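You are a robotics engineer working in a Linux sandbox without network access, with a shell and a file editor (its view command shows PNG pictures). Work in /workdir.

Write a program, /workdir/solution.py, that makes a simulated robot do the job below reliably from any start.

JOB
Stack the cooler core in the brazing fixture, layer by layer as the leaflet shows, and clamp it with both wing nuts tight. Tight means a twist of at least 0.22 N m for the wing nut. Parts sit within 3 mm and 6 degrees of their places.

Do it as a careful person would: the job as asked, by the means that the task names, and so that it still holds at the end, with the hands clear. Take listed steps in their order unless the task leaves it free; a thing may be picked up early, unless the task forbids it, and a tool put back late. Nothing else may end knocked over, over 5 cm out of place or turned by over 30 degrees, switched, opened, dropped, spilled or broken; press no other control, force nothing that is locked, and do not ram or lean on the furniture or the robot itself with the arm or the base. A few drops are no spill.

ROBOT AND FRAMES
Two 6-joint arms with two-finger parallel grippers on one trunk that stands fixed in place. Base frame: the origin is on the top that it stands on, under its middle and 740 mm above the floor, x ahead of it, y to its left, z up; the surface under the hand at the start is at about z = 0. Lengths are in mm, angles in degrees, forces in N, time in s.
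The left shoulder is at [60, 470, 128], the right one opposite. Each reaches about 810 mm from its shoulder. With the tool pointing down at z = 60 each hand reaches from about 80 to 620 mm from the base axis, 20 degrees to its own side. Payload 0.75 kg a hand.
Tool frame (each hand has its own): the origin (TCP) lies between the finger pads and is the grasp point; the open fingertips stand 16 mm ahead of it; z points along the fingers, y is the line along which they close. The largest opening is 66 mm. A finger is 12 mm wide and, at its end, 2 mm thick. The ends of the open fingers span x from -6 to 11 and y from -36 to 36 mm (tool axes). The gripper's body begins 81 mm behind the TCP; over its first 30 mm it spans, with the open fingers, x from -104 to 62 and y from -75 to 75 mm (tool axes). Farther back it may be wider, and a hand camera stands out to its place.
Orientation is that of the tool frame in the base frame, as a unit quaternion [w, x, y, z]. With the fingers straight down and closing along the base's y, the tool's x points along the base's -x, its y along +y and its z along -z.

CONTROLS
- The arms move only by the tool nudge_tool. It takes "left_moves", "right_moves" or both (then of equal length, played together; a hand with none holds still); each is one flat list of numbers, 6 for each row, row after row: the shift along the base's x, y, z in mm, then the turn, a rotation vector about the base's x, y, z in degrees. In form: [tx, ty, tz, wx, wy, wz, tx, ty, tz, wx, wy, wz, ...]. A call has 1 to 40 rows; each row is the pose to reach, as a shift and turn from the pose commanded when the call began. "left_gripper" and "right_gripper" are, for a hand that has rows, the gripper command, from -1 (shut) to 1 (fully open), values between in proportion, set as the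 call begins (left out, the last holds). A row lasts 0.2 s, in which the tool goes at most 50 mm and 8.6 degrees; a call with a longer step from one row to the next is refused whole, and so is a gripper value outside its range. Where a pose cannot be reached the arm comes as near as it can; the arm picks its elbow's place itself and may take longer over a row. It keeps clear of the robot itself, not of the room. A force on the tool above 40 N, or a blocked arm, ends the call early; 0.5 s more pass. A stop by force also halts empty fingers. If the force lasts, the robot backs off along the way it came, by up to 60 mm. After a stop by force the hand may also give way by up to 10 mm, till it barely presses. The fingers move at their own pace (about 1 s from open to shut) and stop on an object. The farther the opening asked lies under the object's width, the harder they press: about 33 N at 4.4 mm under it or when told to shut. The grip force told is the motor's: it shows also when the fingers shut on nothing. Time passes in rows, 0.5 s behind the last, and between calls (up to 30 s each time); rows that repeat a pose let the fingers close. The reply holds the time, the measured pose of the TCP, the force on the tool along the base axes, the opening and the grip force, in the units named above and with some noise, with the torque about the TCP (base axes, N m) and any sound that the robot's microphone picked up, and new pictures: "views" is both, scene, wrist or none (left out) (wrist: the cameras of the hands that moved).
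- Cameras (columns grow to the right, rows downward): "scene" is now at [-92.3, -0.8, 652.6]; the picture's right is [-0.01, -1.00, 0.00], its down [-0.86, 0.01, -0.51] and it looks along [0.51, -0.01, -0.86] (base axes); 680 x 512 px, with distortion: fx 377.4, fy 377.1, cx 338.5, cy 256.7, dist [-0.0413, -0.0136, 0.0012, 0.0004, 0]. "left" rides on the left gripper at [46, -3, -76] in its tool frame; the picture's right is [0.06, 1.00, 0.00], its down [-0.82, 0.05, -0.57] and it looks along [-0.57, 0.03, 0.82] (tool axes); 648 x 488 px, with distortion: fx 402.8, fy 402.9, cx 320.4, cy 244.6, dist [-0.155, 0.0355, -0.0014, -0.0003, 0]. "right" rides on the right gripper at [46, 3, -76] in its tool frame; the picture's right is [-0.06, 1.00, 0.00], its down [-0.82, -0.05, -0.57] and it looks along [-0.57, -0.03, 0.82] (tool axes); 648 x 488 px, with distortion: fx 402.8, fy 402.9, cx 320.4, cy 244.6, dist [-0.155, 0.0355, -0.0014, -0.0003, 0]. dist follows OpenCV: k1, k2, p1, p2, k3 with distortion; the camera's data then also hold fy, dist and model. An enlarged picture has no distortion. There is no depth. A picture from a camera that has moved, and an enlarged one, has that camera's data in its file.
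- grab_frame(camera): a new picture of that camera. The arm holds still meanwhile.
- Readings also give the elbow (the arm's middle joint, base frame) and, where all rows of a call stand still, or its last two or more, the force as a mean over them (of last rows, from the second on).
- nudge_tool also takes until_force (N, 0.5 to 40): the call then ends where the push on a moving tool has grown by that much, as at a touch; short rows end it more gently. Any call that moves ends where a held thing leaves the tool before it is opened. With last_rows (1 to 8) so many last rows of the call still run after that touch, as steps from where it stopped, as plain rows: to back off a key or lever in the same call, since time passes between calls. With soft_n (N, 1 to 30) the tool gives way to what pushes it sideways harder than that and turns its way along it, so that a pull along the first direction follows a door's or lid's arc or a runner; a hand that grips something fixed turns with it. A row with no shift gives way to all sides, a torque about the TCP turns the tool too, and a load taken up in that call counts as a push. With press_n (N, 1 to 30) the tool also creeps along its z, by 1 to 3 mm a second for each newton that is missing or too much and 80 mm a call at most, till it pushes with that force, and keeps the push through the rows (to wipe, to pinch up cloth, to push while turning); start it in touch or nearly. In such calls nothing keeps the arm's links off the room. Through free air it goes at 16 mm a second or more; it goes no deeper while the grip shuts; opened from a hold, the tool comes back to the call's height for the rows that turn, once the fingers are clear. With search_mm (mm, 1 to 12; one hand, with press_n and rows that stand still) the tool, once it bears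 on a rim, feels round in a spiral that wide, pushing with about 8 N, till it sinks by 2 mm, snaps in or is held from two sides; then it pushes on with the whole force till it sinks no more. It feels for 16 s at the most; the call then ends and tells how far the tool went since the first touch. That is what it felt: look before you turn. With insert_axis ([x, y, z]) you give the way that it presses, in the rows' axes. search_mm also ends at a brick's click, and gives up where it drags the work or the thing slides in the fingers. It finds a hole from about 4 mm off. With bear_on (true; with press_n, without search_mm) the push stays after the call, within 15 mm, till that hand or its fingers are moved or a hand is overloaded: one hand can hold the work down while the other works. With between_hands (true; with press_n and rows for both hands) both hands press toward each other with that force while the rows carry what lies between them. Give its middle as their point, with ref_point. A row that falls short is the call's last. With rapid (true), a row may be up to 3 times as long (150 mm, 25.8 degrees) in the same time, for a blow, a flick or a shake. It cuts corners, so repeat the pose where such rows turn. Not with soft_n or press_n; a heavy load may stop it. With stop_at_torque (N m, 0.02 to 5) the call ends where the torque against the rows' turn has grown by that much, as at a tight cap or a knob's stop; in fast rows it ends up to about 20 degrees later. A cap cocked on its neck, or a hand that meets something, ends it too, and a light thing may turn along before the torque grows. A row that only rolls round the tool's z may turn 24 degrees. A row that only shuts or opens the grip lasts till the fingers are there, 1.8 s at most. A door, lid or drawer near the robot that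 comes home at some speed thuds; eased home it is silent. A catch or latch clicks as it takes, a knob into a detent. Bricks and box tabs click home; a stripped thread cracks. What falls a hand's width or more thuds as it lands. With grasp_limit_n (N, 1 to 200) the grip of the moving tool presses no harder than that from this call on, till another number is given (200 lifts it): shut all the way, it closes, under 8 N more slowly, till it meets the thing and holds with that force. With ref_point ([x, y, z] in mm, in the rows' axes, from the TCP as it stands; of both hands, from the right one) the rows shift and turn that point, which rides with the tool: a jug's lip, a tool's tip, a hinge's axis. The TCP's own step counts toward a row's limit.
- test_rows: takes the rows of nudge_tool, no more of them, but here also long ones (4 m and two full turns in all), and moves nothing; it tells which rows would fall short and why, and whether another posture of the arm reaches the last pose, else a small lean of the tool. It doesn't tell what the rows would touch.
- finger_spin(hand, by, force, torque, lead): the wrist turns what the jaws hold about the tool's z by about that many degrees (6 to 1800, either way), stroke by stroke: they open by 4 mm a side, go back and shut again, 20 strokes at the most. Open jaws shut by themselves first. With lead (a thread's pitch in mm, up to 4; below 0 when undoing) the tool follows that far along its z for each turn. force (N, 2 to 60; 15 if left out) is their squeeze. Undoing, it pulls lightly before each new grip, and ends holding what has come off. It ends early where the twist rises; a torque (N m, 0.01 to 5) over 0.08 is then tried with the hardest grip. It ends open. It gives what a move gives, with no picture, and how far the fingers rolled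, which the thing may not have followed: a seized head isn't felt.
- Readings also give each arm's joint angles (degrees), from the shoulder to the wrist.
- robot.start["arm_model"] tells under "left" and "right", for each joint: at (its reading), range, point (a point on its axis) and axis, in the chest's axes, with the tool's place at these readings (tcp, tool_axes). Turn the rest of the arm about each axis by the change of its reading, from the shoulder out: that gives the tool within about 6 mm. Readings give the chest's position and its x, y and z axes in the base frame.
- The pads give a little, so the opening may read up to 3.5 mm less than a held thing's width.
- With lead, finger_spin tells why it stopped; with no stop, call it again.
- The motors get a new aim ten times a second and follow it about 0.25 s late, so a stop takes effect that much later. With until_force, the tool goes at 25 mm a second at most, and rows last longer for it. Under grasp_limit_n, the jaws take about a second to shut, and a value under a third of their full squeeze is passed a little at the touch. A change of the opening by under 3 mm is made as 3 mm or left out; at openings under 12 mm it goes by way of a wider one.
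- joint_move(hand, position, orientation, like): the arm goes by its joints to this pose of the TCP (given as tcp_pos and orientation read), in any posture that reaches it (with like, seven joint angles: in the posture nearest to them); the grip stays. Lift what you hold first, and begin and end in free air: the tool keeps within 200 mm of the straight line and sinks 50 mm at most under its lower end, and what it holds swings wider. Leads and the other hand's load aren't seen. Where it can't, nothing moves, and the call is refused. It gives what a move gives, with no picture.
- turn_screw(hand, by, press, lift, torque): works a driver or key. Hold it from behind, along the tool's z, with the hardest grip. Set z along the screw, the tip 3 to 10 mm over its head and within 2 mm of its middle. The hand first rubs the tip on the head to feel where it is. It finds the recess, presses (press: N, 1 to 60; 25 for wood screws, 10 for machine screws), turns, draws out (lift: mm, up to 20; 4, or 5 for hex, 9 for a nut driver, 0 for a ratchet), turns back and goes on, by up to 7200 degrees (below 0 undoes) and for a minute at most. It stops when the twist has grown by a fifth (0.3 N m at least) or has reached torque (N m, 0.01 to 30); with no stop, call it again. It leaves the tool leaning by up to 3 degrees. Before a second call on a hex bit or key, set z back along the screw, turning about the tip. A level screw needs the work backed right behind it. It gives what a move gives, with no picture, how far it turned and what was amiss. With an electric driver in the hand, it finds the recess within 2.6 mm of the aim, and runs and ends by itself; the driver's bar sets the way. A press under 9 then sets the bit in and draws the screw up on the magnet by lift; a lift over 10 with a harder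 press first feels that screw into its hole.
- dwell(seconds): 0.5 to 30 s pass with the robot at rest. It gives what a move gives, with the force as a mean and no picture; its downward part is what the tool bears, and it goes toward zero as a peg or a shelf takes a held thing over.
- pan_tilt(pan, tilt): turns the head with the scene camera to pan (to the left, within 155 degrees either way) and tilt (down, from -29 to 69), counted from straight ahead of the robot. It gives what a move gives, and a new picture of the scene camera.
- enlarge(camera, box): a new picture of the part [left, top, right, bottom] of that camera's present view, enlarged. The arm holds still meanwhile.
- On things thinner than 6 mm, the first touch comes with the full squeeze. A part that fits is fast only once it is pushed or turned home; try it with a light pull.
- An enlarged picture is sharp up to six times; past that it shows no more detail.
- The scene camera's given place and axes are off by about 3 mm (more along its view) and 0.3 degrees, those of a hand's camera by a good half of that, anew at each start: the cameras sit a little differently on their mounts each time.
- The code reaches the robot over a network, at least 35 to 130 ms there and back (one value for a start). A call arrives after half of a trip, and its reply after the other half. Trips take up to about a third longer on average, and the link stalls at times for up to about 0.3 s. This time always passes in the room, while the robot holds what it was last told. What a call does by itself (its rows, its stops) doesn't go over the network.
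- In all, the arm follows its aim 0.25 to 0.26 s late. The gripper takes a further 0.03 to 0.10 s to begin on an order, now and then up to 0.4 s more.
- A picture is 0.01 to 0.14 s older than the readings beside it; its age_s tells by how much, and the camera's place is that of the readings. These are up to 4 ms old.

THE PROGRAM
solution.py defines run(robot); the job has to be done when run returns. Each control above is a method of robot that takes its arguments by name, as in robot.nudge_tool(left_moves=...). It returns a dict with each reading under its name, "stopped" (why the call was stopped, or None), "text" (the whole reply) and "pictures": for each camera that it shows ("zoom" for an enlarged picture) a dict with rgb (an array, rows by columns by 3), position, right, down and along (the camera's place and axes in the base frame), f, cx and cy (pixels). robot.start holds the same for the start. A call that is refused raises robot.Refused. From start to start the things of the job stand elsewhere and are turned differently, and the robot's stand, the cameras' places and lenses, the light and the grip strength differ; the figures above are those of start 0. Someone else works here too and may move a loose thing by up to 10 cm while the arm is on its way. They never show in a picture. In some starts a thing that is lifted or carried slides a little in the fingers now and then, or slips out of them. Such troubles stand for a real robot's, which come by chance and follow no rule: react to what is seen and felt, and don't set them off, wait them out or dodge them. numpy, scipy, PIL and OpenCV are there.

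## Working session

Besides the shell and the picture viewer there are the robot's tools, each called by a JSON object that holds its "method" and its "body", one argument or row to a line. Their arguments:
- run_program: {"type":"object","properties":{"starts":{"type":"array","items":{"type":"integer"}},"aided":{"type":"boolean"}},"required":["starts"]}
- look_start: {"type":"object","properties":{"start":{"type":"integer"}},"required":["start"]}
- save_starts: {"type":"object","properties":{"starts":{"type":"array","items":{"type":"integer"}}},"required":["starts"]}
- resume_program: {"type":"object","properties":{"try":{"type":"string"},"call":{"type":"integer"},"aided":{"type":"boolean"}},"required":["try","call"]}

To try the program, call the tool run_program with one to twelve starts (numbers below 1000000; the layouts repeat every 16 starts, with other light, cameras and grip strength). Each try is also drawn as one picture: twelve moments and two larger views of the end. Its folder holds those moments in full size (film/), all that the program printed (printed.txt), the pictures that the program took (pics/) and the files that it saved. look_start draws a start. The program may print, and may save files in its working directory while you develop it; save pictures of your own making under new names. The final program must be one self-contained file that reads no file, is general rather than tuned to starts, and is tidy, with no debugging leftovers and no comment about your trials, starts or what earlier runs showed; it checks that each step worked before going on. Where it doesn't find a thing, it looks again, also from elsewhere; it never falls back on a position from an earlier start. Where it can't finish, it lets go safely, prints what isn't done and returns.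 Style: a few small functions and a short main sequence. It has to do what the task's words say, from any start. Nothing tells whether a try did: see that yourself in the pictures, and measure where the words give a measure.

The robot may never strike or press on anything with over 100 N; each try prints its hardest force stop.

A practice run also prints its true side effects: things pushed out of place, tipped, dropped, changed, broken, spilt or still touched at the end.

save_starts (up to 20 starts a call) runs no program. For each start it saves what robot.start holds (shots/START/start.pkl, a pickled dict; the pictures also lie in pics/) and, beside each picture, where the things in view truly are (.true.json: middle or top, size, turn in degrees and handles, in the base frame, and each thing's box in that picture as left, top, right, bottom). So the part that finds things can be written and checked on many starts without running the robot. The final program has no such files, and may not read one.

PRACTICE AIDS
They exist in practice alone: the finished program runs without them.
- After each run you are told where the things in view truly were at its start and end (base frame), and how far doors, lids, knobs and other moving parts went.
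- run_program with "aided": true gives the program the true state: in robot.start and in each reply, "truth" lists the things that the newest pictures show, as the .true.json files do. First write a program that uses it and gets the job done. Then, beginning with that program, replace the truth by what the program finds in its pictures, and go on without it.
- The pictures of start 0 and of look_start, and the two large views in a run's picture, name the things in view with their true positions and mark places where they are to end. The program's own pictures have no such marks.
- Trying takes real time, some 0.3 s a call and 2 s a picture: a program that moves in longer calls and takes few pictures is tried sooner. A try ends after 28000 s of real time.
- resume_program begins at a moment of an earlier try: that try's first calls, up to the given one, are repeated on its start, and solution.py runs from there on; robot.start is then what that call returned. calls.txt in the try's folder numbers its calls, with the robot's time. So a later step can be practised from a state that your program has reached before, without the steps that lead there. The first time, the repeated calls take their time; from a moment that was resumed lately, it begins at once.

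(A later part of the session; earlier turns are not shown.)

{"method": "run_program", "body": {
  "starts": [32,33,34,35,36,37]
}}

```text
start 32: the program ran to its end; ended at 1326 s after 675 calls; force stops 1, the hardest at 40 N; side effects: bp press is still touched; picture: runs/028_start32/film.png
truly, at the start (base frame, mm): thick side plate middle [502.0, -165.0, 15.0], turned -90.0 degrees; short bar middle [570.0, -140.0, 5.0], turned 46.0 degrees; short bar middle [128.0, -176.0, 5.0], turned -37.0 degrees; wide fin middle [321.0, 310.0, 5.0], turned -93.0 degrees; thin parting sheet middle [417.0, -165.0, 13.0], turned -90.0 degrees; long bar middle [513.0, 241.0, 5.0], turned -87.0 degrees; long bar middle [474.0, 468.0, 5.0], turned 2.0 degrees; narrow fin middle [423.0, 344.0, 5.0], turned -109.0 degrees; thin parting sheet middle [332.0, -165.0, 13.0], turned -90.0 degrees; short bar middle [260.0, 240.0, 5.0], turned 16.0 degrees; short bar middle [414.0, 182.0, 5.0], turned -53.0 degrees; wide fin middle [119.0, 282.0, 5.0], turned -96.0 degrees; thick side plate middle [247.0, -165.0, 15.0], turned -90.0 degrees; graphite block middle [404.0, 48.0, 5.0], turned -90.0 degrees; pressure bar middle [499.0, 44.0, 5.0], turned -80.0 degrees; wing nut middle [387.0, -440.0, 10.0], turned 47.0 degrees
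truly, at the end (base frame, mm): thick side plate middle [261.0, 70.0, 52.0], turned 90.0 degrees; short bar middle [261.0, 146.0, 45.0], turned -90.0 degrees; short bar middle [261.0, -5.0, 45.0], turned 90.0 degrees; wide fin middle [261.0, 69.0, 45.0], turned 90.0 degrees; thin parting sheet middle [261.0, 71.0, 39.0], turned 90.0 degrees; long bar middle [237.0, 72.0, 33.0], turned 90.0 degrees; thin parting sheet middle [260.0, 70.0, 28.0], turned 90.0 degrees; short bar middle [261.0, 146.0, 22.0], turned 90.0 degrees; short bar middle [261.0, -6.0, 22.0], turned 90.0 degrees; wide fin middle [261.0, 69.0, 22.0], turned 90.0 degrees; thick side plate middle [260.0, 70.0, 15.0], turned 90.0 degrees; graphite block middle [260.0, 70.0, 60.0], turned 90.0 degrees; pressure bar middle [456.0, 69.0, 30.0], turned -81.0 degrees; wing nut middle [387.0, -440.0, 10.0], turned 47.0 degrees; wing nut middle [552.0, -305.0, 10.0], turned 163.0 degrees; brazing fixture middle [260.0, 70.0, 47.0], turned -90.0 degrees
Trying again: the short bar is not where it was.
Trying again: the short bar is not where it was.
Trying again: the long bar is not where it was.
Trying again: the right arm does not reach [170. -10. 140.].
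Trying again: the right arm does not reach [170.  -9. 140.].
Trying again: the right arm does not reach [170.  -9. 140.].
Trying again: the left arm was stopped: stopped in row 6 (left hand): the arm was blocked; the commanded pose is now the measured one.
Giving up: the left arm was stopped: stopped in row 4 (left hand): the force on the tool passed its limit at 40 N (the readings are from after the stop); the commanded pose is now the measured one. Not done: lay a pressure bar in layer 9; put the right wing nut on; tighten the right wing nut; put the left wing nut on; tighten the left wing nut; check the right wing nut again.
calls 676 real 1215 s

start 33: the program ran to its end; ended at 704 s after 340 calls; force stops 0; side effects: bp sheet2 is still touched; picture: runs/028_start33/film.png
truly, at the start (base frame, mm): thick side plate middle [452.0, -215.0, 15.0], turned -90.0 degrees; short bar middle [378.0, -417.0, 5.0], turned 61.0 degrees; short bar middle [297.0, -396.0, 5.0], turned -128.0 degrees; wide fin middle [288.0, 302.0, 5.0], turned -83.0 degrees; thin parting sheet middle [367.0, -215.0, 13.0], turned -90.0 degrees; long bar middle [519.0, 333.0, 5.0], turned -152.0 degrees; long bar middle [438.0, 163.0, 5.0], turned -90.0 degrees; narrow fin middle [378.0, 288.0, 5.0], turned -94.0 degrees; thin parting sheet middle [282.0, -215.0, 13.0], turned -90.0 degrees; short bar middle [477.0, -94.0, 5.0], turned 65.0 degrees; short bar middle [400.0, -62.0, 5.0], turned 101.0 degrees; wide fin middle [145.0, 271.0, 5.0], turned -171.0 degrees; thick side plate middle [197.0, -215.0, 15.0], turned -90.0 degrees; graphite block middle [359.0, 52.0, 5.0], turned -80.0 degrees; pressure bar middle [505.0, 88.0, 5.0], turned 110.0 degrees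; wing nut middle [431.0, -340.0, 10.0], turned 50.0 degrees
truly, at the end (base frame, mm): thick side plate middle [452.0, -215.0, 15.0], turned -90.0 degrees; short bar middle [211.0, 95.0, 22.0], turned 90.0 degrees; short bar middle [297.0, -396.0, 5.0], turned -128.0 degrees; wide fin middle [288.0, 302.0, 5.0], turned -83.0 degrees; thin parting sheet middle [366.0, -215.0, 13.0], turned -89.0 degrees; long bar middle [187.0, 20.0, 33.0], turned 90.0 degrees; long bar middle [233.0, 20.0, 33.0], turned 90.0 degrees; narrow fin middle [211.0, 20.0, 33.0], turned 90.0 degrees; thin parting sheet middle [210.0, 21.0, 28.0], turned 90.0 degrees; short bar middle [477.0, -94.0, 5.0], turned 65.0 degrees; short bar middle [210.0, -56.0, 22.0], turned -90.0 degrees; wide fin middle [211.0, 19.0, 22.0], turned 90.0 degrees; thick side plate middle [210.0, 20.0, 15.0], turned 90.0 degrees; graphite block middle [359.0, 52.0, 5.0], turned -80.0 degrees; pressure bar middle [505.0, 88.0, 5.0], turned 110.0 degrees; wing nut middle [431.0, -340.0, 10.0], turned 50.0 degrees
Trying again: the right arm was stopped: stopped in row 6 (right hand): the held thing left the tool; the commanded pose is now the measured one.
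Giving up: the right hand met something 5 mm too early. Not done: lay a thin sheet in layer 5; lay a short bar in layer 6; lay a wide fin in layer 6; lay a short bar in layer 6; lay a thick plate in layer 7; lay a graphite block in layer 8; lay a pressure bar in layer 9; put the right wing nut on; tighten the right wing nut; put the left wing nut on; tighten the left wing nut; check the right wing nut again.
calls 341 real 683 s

start 34: the program ran to its end; ended at 582 s after 310 calls; force stops 0; side effects: bp wide2 is still touched; picture: runs/028_start34/film.png
truly, at the start (base frame, mm): thick side plate middle [504.0, -233.0, 15.0], turned -85.0 degrees; short bar middle [78.0, -349.0, 5.0], turned -14.0 degrees; short bar middle [286.0, -401.0, 5.0], turned 139.0 degrees; wide fin middle [323.0, 276.0, 5.0], turned 95.0 degrees; thin parting sheet middle [420.0, -241.0, 13.0], turned -85.0 degrees; long bar middle [592.0, 223.0, 5.0], turned -108.0 degrees; long bar middle [181.0, 284.0, 5.0], turned -125.0 degrees; narrow fin middle [440.0, 222.0, 5.0], turned -87.0 degrees; thin parting sheet middle [335.0, -249.0, 13.0], turned -85.0 degrees; short bar middle [339.0, 13.0, 5.0], turned 19.0 degrees; short bar middle [555.0, 58.0, 5.0], turned 111.0 degrees; wide fin middle [93.0, 117.0, 5.0], turned 9.0 degrees; thick side plate middle [250.0, -256.0, 15.0], turned -85.0 degrees; graphite block middle [436.0, -19.0, 5.0], turned -62.0 degrees; pressure bar middle [111.0, -77.0, 5.0], turned 91.0 degrees; wing nut middle [454.0, -361.0, 10.0], turned -150.0 degrees
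truly, at the end (base frame, mm): thick side plate middle [504.0, -233.0, 15.0], turned -85.0 degrees; short bar middle [78.0, -349.0, 5.0], turned -14.0 degrees; short bar middle [261.0, -104.0, 22.0], turned -90.0 degrees; wide fin middle [264.0, -24.0, 104.0], turned -90.0 degrees; thin parting sheet middle [420.0, -241.0, 13.0], turned -85.0 degrees; long bar middle [592.0, 223.0, 5.0], turned -108.0 degrees; long bar middle [181.0, 284.0, 5.0], turned -125.0 degrees; narrow fin middle [440.0, 222.0, 5.0], turned -87.0 degrees; thin parting sheet middle [335.0, -249.0, 13.0], turned -85.0 degrees; short bar middle [339.0, 13.0, 5.0], turned 19.0 degrees; wide fin middle [88.0, 124.0, 5.0], turned 9.0 degrees; thick side plate middle [261.0, -29.0, 15.0], turned 90.0 degrees; graphite block middle [436.0, -19.0, 5.0], turned -62.0 degrees; pressure bar middle [111.0, -77.0, 5.0], turned 91.0 degrees; wing nut middle [454.0, -361.0, 10.0], turned -150.0 degrees; wing nut middle [350.0, -499.0, 10.0], turned -125.0 degrees
Trying again: the wide fin does not come to rest over its place.
Trying again: the wide fin does not come to rest over its place.
Trying again: the wide fin does not come to rest over its place.
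Giving up: the wide fin does not come to rest over its place. Not done: lay a wide fin in layer 2; lay a short bar in layer 2; lay a thin sheet in layer 3; lay a long bar in layer 4; lay a narrow fin in layer 4; lay a long bar in layer 4; lay a thin sheet in layer 5; lay a short bar in layer 6; lay a wide fin in layer 6; lay a short bar in layer 6; lay a thick plate in layer 7; lay a graphite block in layer 8; lay a pressure bar in layer 9; put the right wing nut on; tighten the right wing nut; put the left wing nut on; tighten the left wing nut; check the right wing nut again.
calls 311 real 557 s

start 35: the program ran to its end; ended at 865 s after 454 calls; force stops 0; side effects: bp narrow1 is still touched; picture: runs/028_start35/film.png
truly, at the start (base frame, mm): thick side plate middle [535.0, -147.0, 15.0], turned -82.0 degrees; short bar middle [478.0, -330.0, 5.0], turned -129.0 degrees; short bar middle [281.0, -352.0, 5.0], turned -155.0 degrees; wide fin middle [423.0, 132.0, 5.0], turned -98.0 degrees; thin parting sheet middle [451.0, -159.0, 13.0], turned -82.0 degrees; long bar middle [493.0, 300.0, 5.0], turned 95.0 degrees; long bar middle [460.0, 305.0, 5.0], turned -90.0 degrees; narrow fin middle [352.0, 362.0, 5.0], turned 35.0 degrees; thin parting sheet middle [367.0, -172.0, 13.0], turned -82.0 degrees; short bar middle [183.0, -302.0, 5.0], turned -87.0 degrees; short bar middle [381.0, -21.0, 5.0], turned -84.0 degrees; wide fin middle [106.0, 304.0, 5.0], turned 134.0 degrees; thick side plate middle [283.0, -185.0, 15.0], turned -82.0 degrees; graphite block middle [555.0, 159.0, 5.0], turned 88.0 degrees; pressure bar middle [496.0, 70.0, 5.0], turned -90.0 degrees; wing nut middle [361.0, -308.0, 10.0], turned -4.0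 degrees
truly, at the end (base frame, mm): thick side plate middle [535.0, -147.0, 15.0], turned -82.0 degrees; short bar middle [478.0, -330.0, 5.0], turned -129.0 degrees; short bar middle [260.0, -6.0, 22.0], turned 90.0 degrees; wide fin middle [261.0, 69.0, 22.0], turned 90.0 degrees; thin parting sheet middle [451.0, -159.0, 13.0], turned -82.0 degrees; long bar middle [281.0, 71.0, 33.0], turned 90.0 degrees; narrow fin middle [255.0, 70.0, 104.0], turned -90.0 degrees; thin parting sheet middle [259.0, 69.0, 28.0], turned 90.0 degrees; short bar middle [183.0, -302.0, 5.0], turned -87.0 degrees; short bar middle [261.0, 145.0, 22.0], turned -90.0 degrees; wide fin middle [106.0, 304.0, 5.0], turned 134.0 degrees; thick side plate middle [260.0, 70.0, 15.0], turned 90.0 degrees; pressure bar middle [496.0, 70.0, 5.0], turned -90.0 degrees; wing nut middle [361.0, -308.0, 10.0], turned -4.0 degrees; wing nut middle [385.0, -374.0, 10.0], turned 91.0 degrees; brazing fixture middle [260.0, 70.0, 47.0], turned -90.0 degrees
Trying again: the short bar is not where it was.
Trying again: the narrow fin does not come to rest over its place.
Trying again: the narrow fin does not come to rest over its place.
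Trying again: the narrow fin does not come to rest over its place.
Giving up: the narrow fin does not come to rest over its place. Not done: lay a narrow fin in layer 4; lay a long bar in layer 4; lay a thin sheet in layer 5; lay a short bar in layer 6; lay a wide fin in layer 6; lay a short bar in layer 6; lay a thick plate in layer 7; lay a graphite block in layer 8; lay a pressure bar in layer 9; put the right wing nut on; tighten the right wing nut; put the left wing nut on; tighten the left wing nut; check the right wing nut again.
calls 455 real 782 s

start 36: the program ran to its end; ended at 496 s after 248 calls; force stops 0; side effects: bp short2 is still touched; picture: runs/028_start36/film.png
truly, at the start (base frame, mm): thick side plate middle [395.0, -172.0, 15.0], turned -94.0 degrees; short bar middle [371.0, -355.0, 5.0], turned -47.0 degrees; short bar middle [320.0, -293.0, 5.0], turned -81.0 degrees; wide fin middle [224.0, 379.0, 5.0], turned -101.0 degrees; thin parting sheet middle [311.0, -165.0, 13.0], turned -94.0 degrees; long bar middle [607.0, 332.0, 5.0], turned -151.0 degrees; long bar middle [410.0, 204.0, 5.0], turned -2.0 degrees; narrow fin middle [406.0, 346.0, 5.0], turned 91.0 degrees; thin parting sheet middle [226.0, -159.0, 13.0], turned -94.0 degrees; short bar middle [477.0, 335.0, 5.0], turned 47.0 degrees; short bar middle [119.0, -6.0, 5.0], turned -58.0 degrees; wide fin middle [152.0, 233.0, 5.0], turned -177.0 degrees; thick side plate middle [141.0, -152.0, 15.0], turned -94.0 degrees; graphite block middle [390.0, 79.0, 5.0], turned -111.0 degrees; pressure bar middle [490.0, 39.0, 5.0], turned -87.0 degrees; wing nut middle [460.0, -324.0, 10.0], turned -68.0 degrees
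truly, at the end (base frame, mm): thick side plate middle [395.0, -172.0, 15.0], turned -94.0 degrees; short bar middle [371.0, -355.0, 5.0], turned -47.0 degrees; short bar middle [262.0, 0.0, 22.0], turned 90.0 degrees; wide fin middle [224.0, 379.0, 5.0], turned -101.0 degrees; thin parting sheet middle [311.0, -165.0, 13.0], turned -94.0 degrees; long bar middle [607.0, 332.0, 5.0], turned -151.0 degrees; long bar middle [410.0, 204.0, 5.0], turned -2.0 degrees; thin parting sheet middle [226.0, -159.0, 13.0], turned -94.0 degrees; short bar middle [261.0, -5.0, 32.0], turned -90.0 degrees; short bar middle [119.0, -6.0, 5.0], turned -58.0 degrees; wide fin middle [152.0, 233.0, 5.0], turned -177.0 degrees; thick side plate middle [259.0, 71.0, 15.0], turned 90.0 degrees; graphite block middle [390.0, 79.0, 5.0], turned -111.0 degrees; pressure bar middle [490.0, 39.0, 5.0], turned -87.0 degrees; wing nut middle [460.0, -324.0, 10.0], turned -68.0 degrees; wing nut middle [554.0, -278.0, 10.0], turned -95.0 degrees
Trying again: the short bar does not lie in its place.
Trying again: the left hand met something 5 mm too early.
Trying again: the left hand met something 5 mm too early.
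Giving up: the left hand met something 5 mm too early. Not done: lay a short bar in layer 2; lay a wide fin in layer 2; lay a short bar in layer 2; lay a thin sheet in layer 3; lay a long bar in layer 4; lay a narrow fin in layer 4; lay a long bar in layer 4; lay a thin sheet in layer 5; lay a short bar in layer 6; lay a wide fin in layer 6; lay a short bar in layer 6; lay a thick plate in layer 7; lay a graphite block in layer 8; lay a pressure bar in layer 9; put the right wing nut on; tighten the right wing nut; put the left wing nut on; tighten the left wing nut; check the right wing nut again.
calls 249 real 501 s

start 37: the program ran to its end; ended at 883 s after 479 calls; force stops 0; side effects: none; picture: runs/028_start37/film.png
truly, at the start (base frame, mm): thick side plate middle [564.0, -285.0, 15.0], turned -95.0 degrees; short bar middle [321.0, -383.0, 5.0], turned 76.0 degrees; short bar middle [79.0, -344.0, 5.0], turned -161.0 degrees; wide fin middle [311.0, 142.0, 5.0], turned -170.0 degrees; thin parting sheet middle [479.0, -278.0, 13.0], turned -95.0 degrees; long bar middle [572.0, 230.0, 5.0], turned -116.0 degrees; long bar middle [455.0, 229.0, 5.0], turned -106.0 degrees; narrow fin middle [380.0, 284.0, 5.0], turned -78.0 degrees; thin parting sheet middle [395.0, -270.0, 13.0], turned -95.0 degrees; short bar middle [106.0, 118.0, 5.0], turned 52.0 degrees; short bar middle [156.0, -85.0, 5.0], turned 54.0 degrees; wide fin middle [133.0, 301.0, 5.0], turned 18.0 degrees; thick side plate middle [310.0, -263.0, 15.0], turned -95.0 degrees; graphite block middle [389.0, -29.0, 5.0], turned -85.0 degrees; pressure bar middle [507.0, -60.0, 5.0], turned -97.0 degrees; wing nut middle [224.0, -350.0, 10.0], turned -117.0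 degrees
truly, at the end (base frame, mm): thick side plate middle [564.0, -285.0, 15.0], turned -95.0 degrees; short bar middle [79.0, -344.0, 5.0], turned -161.0 degrees; wide fin middle [311.0, 142.0, 5.0], turned -170.0 degrees; thin parting sheet middle [260.0, -30.0, 28.0], turned 90.0 degrees; long bar middle [283.0, -32.0, 33.0], turned -90.0 degrees; long bar middle [238.0, -27.0, 33.0], turned 90.0 degrees; narrow fin middle [261.0, -30.0, 33.0], turned 90.0 degrees; thin parting sheet middle [395.0, -270.0, 13.0], turned -95.0 degrees; short bar middle [156.0, -85.0, 5.0], turned 54.0 degrees; wide fin middle [261.0, -31.0, 22.0], turned -90.0 degrees; thick side plate middle [260.0, -30.0, 15.0], turned 90.0 degrees; graphite block middle [389.0, -29.0, 5.0], turned -85.0 degrees; pressure bar middle [507.0, -60.0, 5.0], turned -97.0 degrees; wing nut middle [224.0, -350.0, 10.0], turned -117.0 degrees; wing nut middle [390.0, -387.0, 10.0], turned -28.0 degrees; foot plate middle [245.0, 522.0, 8.0], turned -90.0 degrees
Trying again: the long bar is not where it was.
Trying again: the narrow fin does not come to rest over its place.
Trying again: the narrow fin does not come to rest over its place.
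Trying again: the long bar does not lie in its place.
Trying again: no long bar is to be seen.
Trying again: no long bar is to be seen.
Giving up: no long bar is to be seen. Not done: lay a long bar in layer 4; lay a thin sheet in layer 5; lay a short bar in layer 6; lay a wide fin in layer 6; lay a short bar in layer 6; lay a thick plate in layer 7; lay a graphite block in layer 8; lay a pressure bar in layer 9; put the right wing nut on; tighten the right wing nut; put the left wing nut on; tighten the left wing nut; check the right wing nut again.
calls 480 real 866 s
```

```bash
cd /workdir; ls; wc -l src/*; ls runs | tail -20
```

```text
dev
pics
runs
shots
solution.py
src
start0
v.png
v2.png
v3.png
   80 src/10_geometry.py
  126 src/20_shapes.py
  201 src/30_vision.py
  226 src/40_survey.py
  304 src/50_arm.py
  168 src/60_bench.py
  216 src/70_handling.py
   73 src/80_nuts.py
   56 src/90_main.py
 1450 total
015_start7
016_start0
016_start7
017_start7
018_start7
019_start7
020_start7
021_start7
022_start7
023_start7
024_start7
025_start7
026_start7
027_start7
028_start32
028_start33
028_start34
028_start35
028_start36
028_start37
```

```bash
cd /workdir; cat src/10_geometry.py src/20_shapes.py
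```

```text
"""Stacks the cooler core in the brazing fixture and clamps it with the two wing nuts.

Things are found by fitting their edges in the pictures. The head camera maps the table; the hand
cameras tie each arm's joint readings to that map. Lengths are in mm, angles in degrees.
"""
from itertools import product

import cv2
import numpy as np
from scipy.optimize import minimize
from scipy.spatial import ConvexHull
from scipy.spatial.transform import Rotation


class Trouble(Exception):
    """A step did not work out."""


# ---------------------------------------------------------------- poses

def frame(shift=(0, 0, 0), turn=(0, 0, 0)):
    """A 4 x 4 pose from a shift and a rotation vector."""
    pose = np.eye(4)
    pose[:3, :3] = cv2.Rodrigues(np.radians(np.asarray(turn, float)))[0]
    pose[:3, 3] = shift
    return pose


def flat(x=0, y=0, z=0, yaw=0):
    return frame((x, y, z), (0, 0, yaw))


def moved(pose, step):
    """The pose after a shift and turn along its own axes."""
    return pose @ frame(step[:3], step[3:6])


def inverse(pose):
    back = np.eye(4)
    back[:3, :3] = pose[:3, :3].T
    back[:3, 3] = -pose[:3, :3].T @ pose[:3, 3]
    return back


def apply(pose, points):
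    return np.asarray(points) @ pose[:3, :3].T + pose[:3, 3]


def turn_of(matrix):
    return Rotation.from_matrix(matrix[:3, :3]).as_rotvec(degrees=True)


def yaw_of(pose):
    return np.degrees(np.arctan2(pose[1, 0], pose[0, 0]))


def step_between(start, end):
    """The shift and turn, along the start's own axes, that leads to the end."""
    change = inverse(start) @ end
    return np.r_[change[:3, 3], turn_of(change)]


def row_between(start, end):
    """The shift and turn, along the base's axes, that leads from start to end."""
    return np.r_[end[:3, 3] - start[:3, 3], turn_of(end[:3, :3] @ start[:3, :3].T)]


def from_axes(axes, position):
    pose = frame(position)
    pose[:3, :3] = Rotation.from_matrix(np.transpose(axes)).as_matrix()
    return pose


def spread(*sigmas):
    return np.diag(np.square(np.hstack(sigmas).astype(float)))


def raised(pose, height):
    return frame((0, 0, height)) @ pose


# ---------------------------------------------------------------- the things of the job

class Shape:
    """Convex bodies, and the rims of holes in them, in a thing's own frame."""

    def __init__(self, *bodies, rims=()):
        self.bodies, self.planes, edges = bodies, [], []
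        for points in bodies:
            hull = ConvexHull(points)
            faces = hull.equations
            self.planes.append(np.unique(faces.round(5), axis=0))
            for i, k in np.ndindex(hull.neighbors.shape):
                j = hull.neighbors[i, k]
                if i < j and faces[i, :3] @ faces[j, :3] < 0.9999:
                    edges.append((*points[np.delete(hull.simplices[i], k)], faces[i], faces[j]))
        for rim in rims:
            top = np.array([0, 0, 1, -rim[0, 2]])
            edges += [(a, b, top, -top) for a, b in zip(rim, np.roll(rim, 1, axis=0))]
        self.starts, self.ends, self.left, self.right = map(np.array, zip(*edges))
        self.sharp = (self.left[:, :3] * self.right[:, :3]).sum(1) < 0.7
        self.points = np.vstack(bodies)
        self.middles = np.array([(body.min(0) + body.max(0)) / 2 for body in bodies])
        self.radii = np.array([np.linalg.norm(np.ptp(body, axis=0)) / 2 for body in bodies])

    def outline(self, eye, step):
        """Evenly spaced points, with their directions, on the edges that face the eye."""
        left, right = self.left @ np.r_[eye, 1] > 0, self.right @ np.r_[eye, 1] > 0
        shown = (left ^ right) | (left & self.sharp)
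        starts, runs = self.starts[shown], (self.ends - self.starts)[shown]
        lengths = np.linalg.norm(runs, axis=1)
        total = np.cumsum(lengths)
        at = np.arange(step / 2, lengths.sum(), step)
        edge = np.searchsorted(total, at)
        along = runs[edge] / lengths[edge, None]
        return starts[edge] + along * (at - (total - lengths)[edge])[:, None], along

    def hides(self, eye, points):
        """Which of the points lie behind the shape, seen from the eye."""
        rays = points - eye
        lengths = np.linalg.norm(rays, axis=1)
        offsets = self.middles - eye
        near = (offsets ** 2).sum(1) - (rays / lengths[:, None] @ offsets.T) ** 2 < self.radii ** 2
        hidden = np.zeros(len(points), bool)
        for planes, mine in zip(self.planes, near.T):
            if mine.any():
                slope = rays[mine] @ planes[:, :3].T + 1e-9
                cut = -(planes @ np.r_[eye, 1] + 0.2) / slope
                enter = np.where(slope < 0, cut, 0).max(1)
                leave = np.where(slope > 0, cut, 9).min(1)
                hidden[mine] |= (enter < leave) & (enter < 1 - 0.5 / lengths[mine])
        return hidden


def block(length, width, height):
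    return np.array(list(product((-length / 2, length / 2), (-width / 2, width / 2), (0, height))))


def circle(x, y, z, radius):
    angles = np.linspace(0, 2 * np.pi, 16, endpoint=False)
    return np.c_[x + radius * np.cos(angles), y + radius * np.sin(angles), np.full(16, z)]


def post(x, y, *rings):
    """A round body through rings of (height, radius)."""
    return np.vstack([circle(x, y, z, radius) for z, radius in rings])


STUD_X, STUD_TOP, PIN_TOP, BASE_TOP, RACK_TOP = 84.75, 93.4, 62.7, 12.0, 12.0
SIZES = {
    'fixture': (220, 100, BASE_TOP), 'thick plate': (160, 54, 5), 'thin sheet': (160, 54, 1.5),
    'wide fin': (139, 54, 10), 'narrow fin': (160, 33, 10), 'short bar': (10, 54, 10),
    'long bar': (160, 10, 10), 'graphite block': (160, 54, 10), 'pressure bar': (200, 28, 10),
    'wing nut': (17, 40, 20),
}
GRIPS = {  # the fingertips' height above the underside, and the squeeze and the weight in N
    'thick plate': (-2, 200, 1.15), 'thin sheet': (-3, 12, 0.35), 'wide fin': (1.5, 12, 0.3),
    'narrow fin': (4.5, 12, 0.2), 'short bar': (1.5, 25, 0.15), 'long bar': (4.5, 200, 0.4),
    'graphite block': (1.5, 25, 1.5), 'pressure bar': (1.5, 200, 4.3), 'wing nut': (4, 200, 0.2),
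}
ON_RACK = ('thick plate', 'thin sheet')
CRESTS = {'wide fin': (0, 30), 'narrow fin': (1, 8)}  # the axis across them, and their number
WING = [(6.2, 2.9), (12.5, 2.9), (20, 13.1), (18.6, 19.2), (12.4, 19.2), (6.2, 10.6)]
SHAPES = {kind: Shape(block(*size)) for kind, size in SIZES.items()} | {
    'fixture': Shape(
        block(*SIZES['fixture']),
        *[post(x, y, (BASE_TOP, 4), (PIN_TOP - 5, 4), (PIN_TOP, 2.1))
          for x, y in product((-52, 52), (-31.75, 31.75))],
        *[post(x, 0, (BASE_TOP, 4), (STUD_TOP - 1.5, 4), (STUD_TOP, 2.9)) for x in (-STUD_X, STUD_X)]),
    'wide fin': Shape(block(133.6, 54, 10)),
    'narrow fin': Shape(block(160, 28.4, 10)),
    'pressure bar': Shape(block(*SIZES['pressure bar']), rims=[circle(x, 0, 10, 4.8) for x in (-STUD_X, STUD_X)]),
    'wing nut': Shape(
        post(0, 0, (0, 9.3), (10.6, 7.6)),
        *[np.array([(x, side * y, z) for y, z in WING for x in (-1.9, 1.9)]) for side in (-1, 1)],
        rims=[circle(0, 0, 10.6, 4.45)]),
}
TIP = np.array([4.1, 0, 15.6])
FINGER = np.array([(-1.05, 0, 15.6), (-21.2, 5.65, -41), (-1.05, 0.1, 15.6), (-21.2, 29.5, -41),
                   (9.25, 0, 15.6), (19.5, 5.65, -41), (9.25, 0.1, 15.6), (19.6, 29.5, -41)])
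KNUCKLE = np.array(list(product((-24, 29), (5.6, 45), (-42, -62))))
HAND_CAMERA = np.array(list(product((34, 62), (-15, 15), (-68, -81))))
HAND_RAIL = np.array(list(product((-29, 29), (-70, 70), (-66, -130))))
HAND_BODY = np.array(list(product((-104, 62), (-75, 75), (-81, -160))))


def on_jaws(points, gap):
    """A finger's points, which count from its inner face, for both jaws in the tool's frame."""
    return [(points + (0, gap / 2, 0)) * (1, side, 1) for side in (-1, 1)]


class Thing:
    """A thing of the job. Its frame lies in the middle of its underside, and the jaws close along its y."""

    def __init__(self, kind, pose):
        self.kind, self.pose = kind, pose
        self.sure, self.stacked = kind not in ON_RACK, False

    @property
    def shape(self):
        return SHAPES[self.kind]

    @property
    def size(self):
        return SIZES[self.kind]
```

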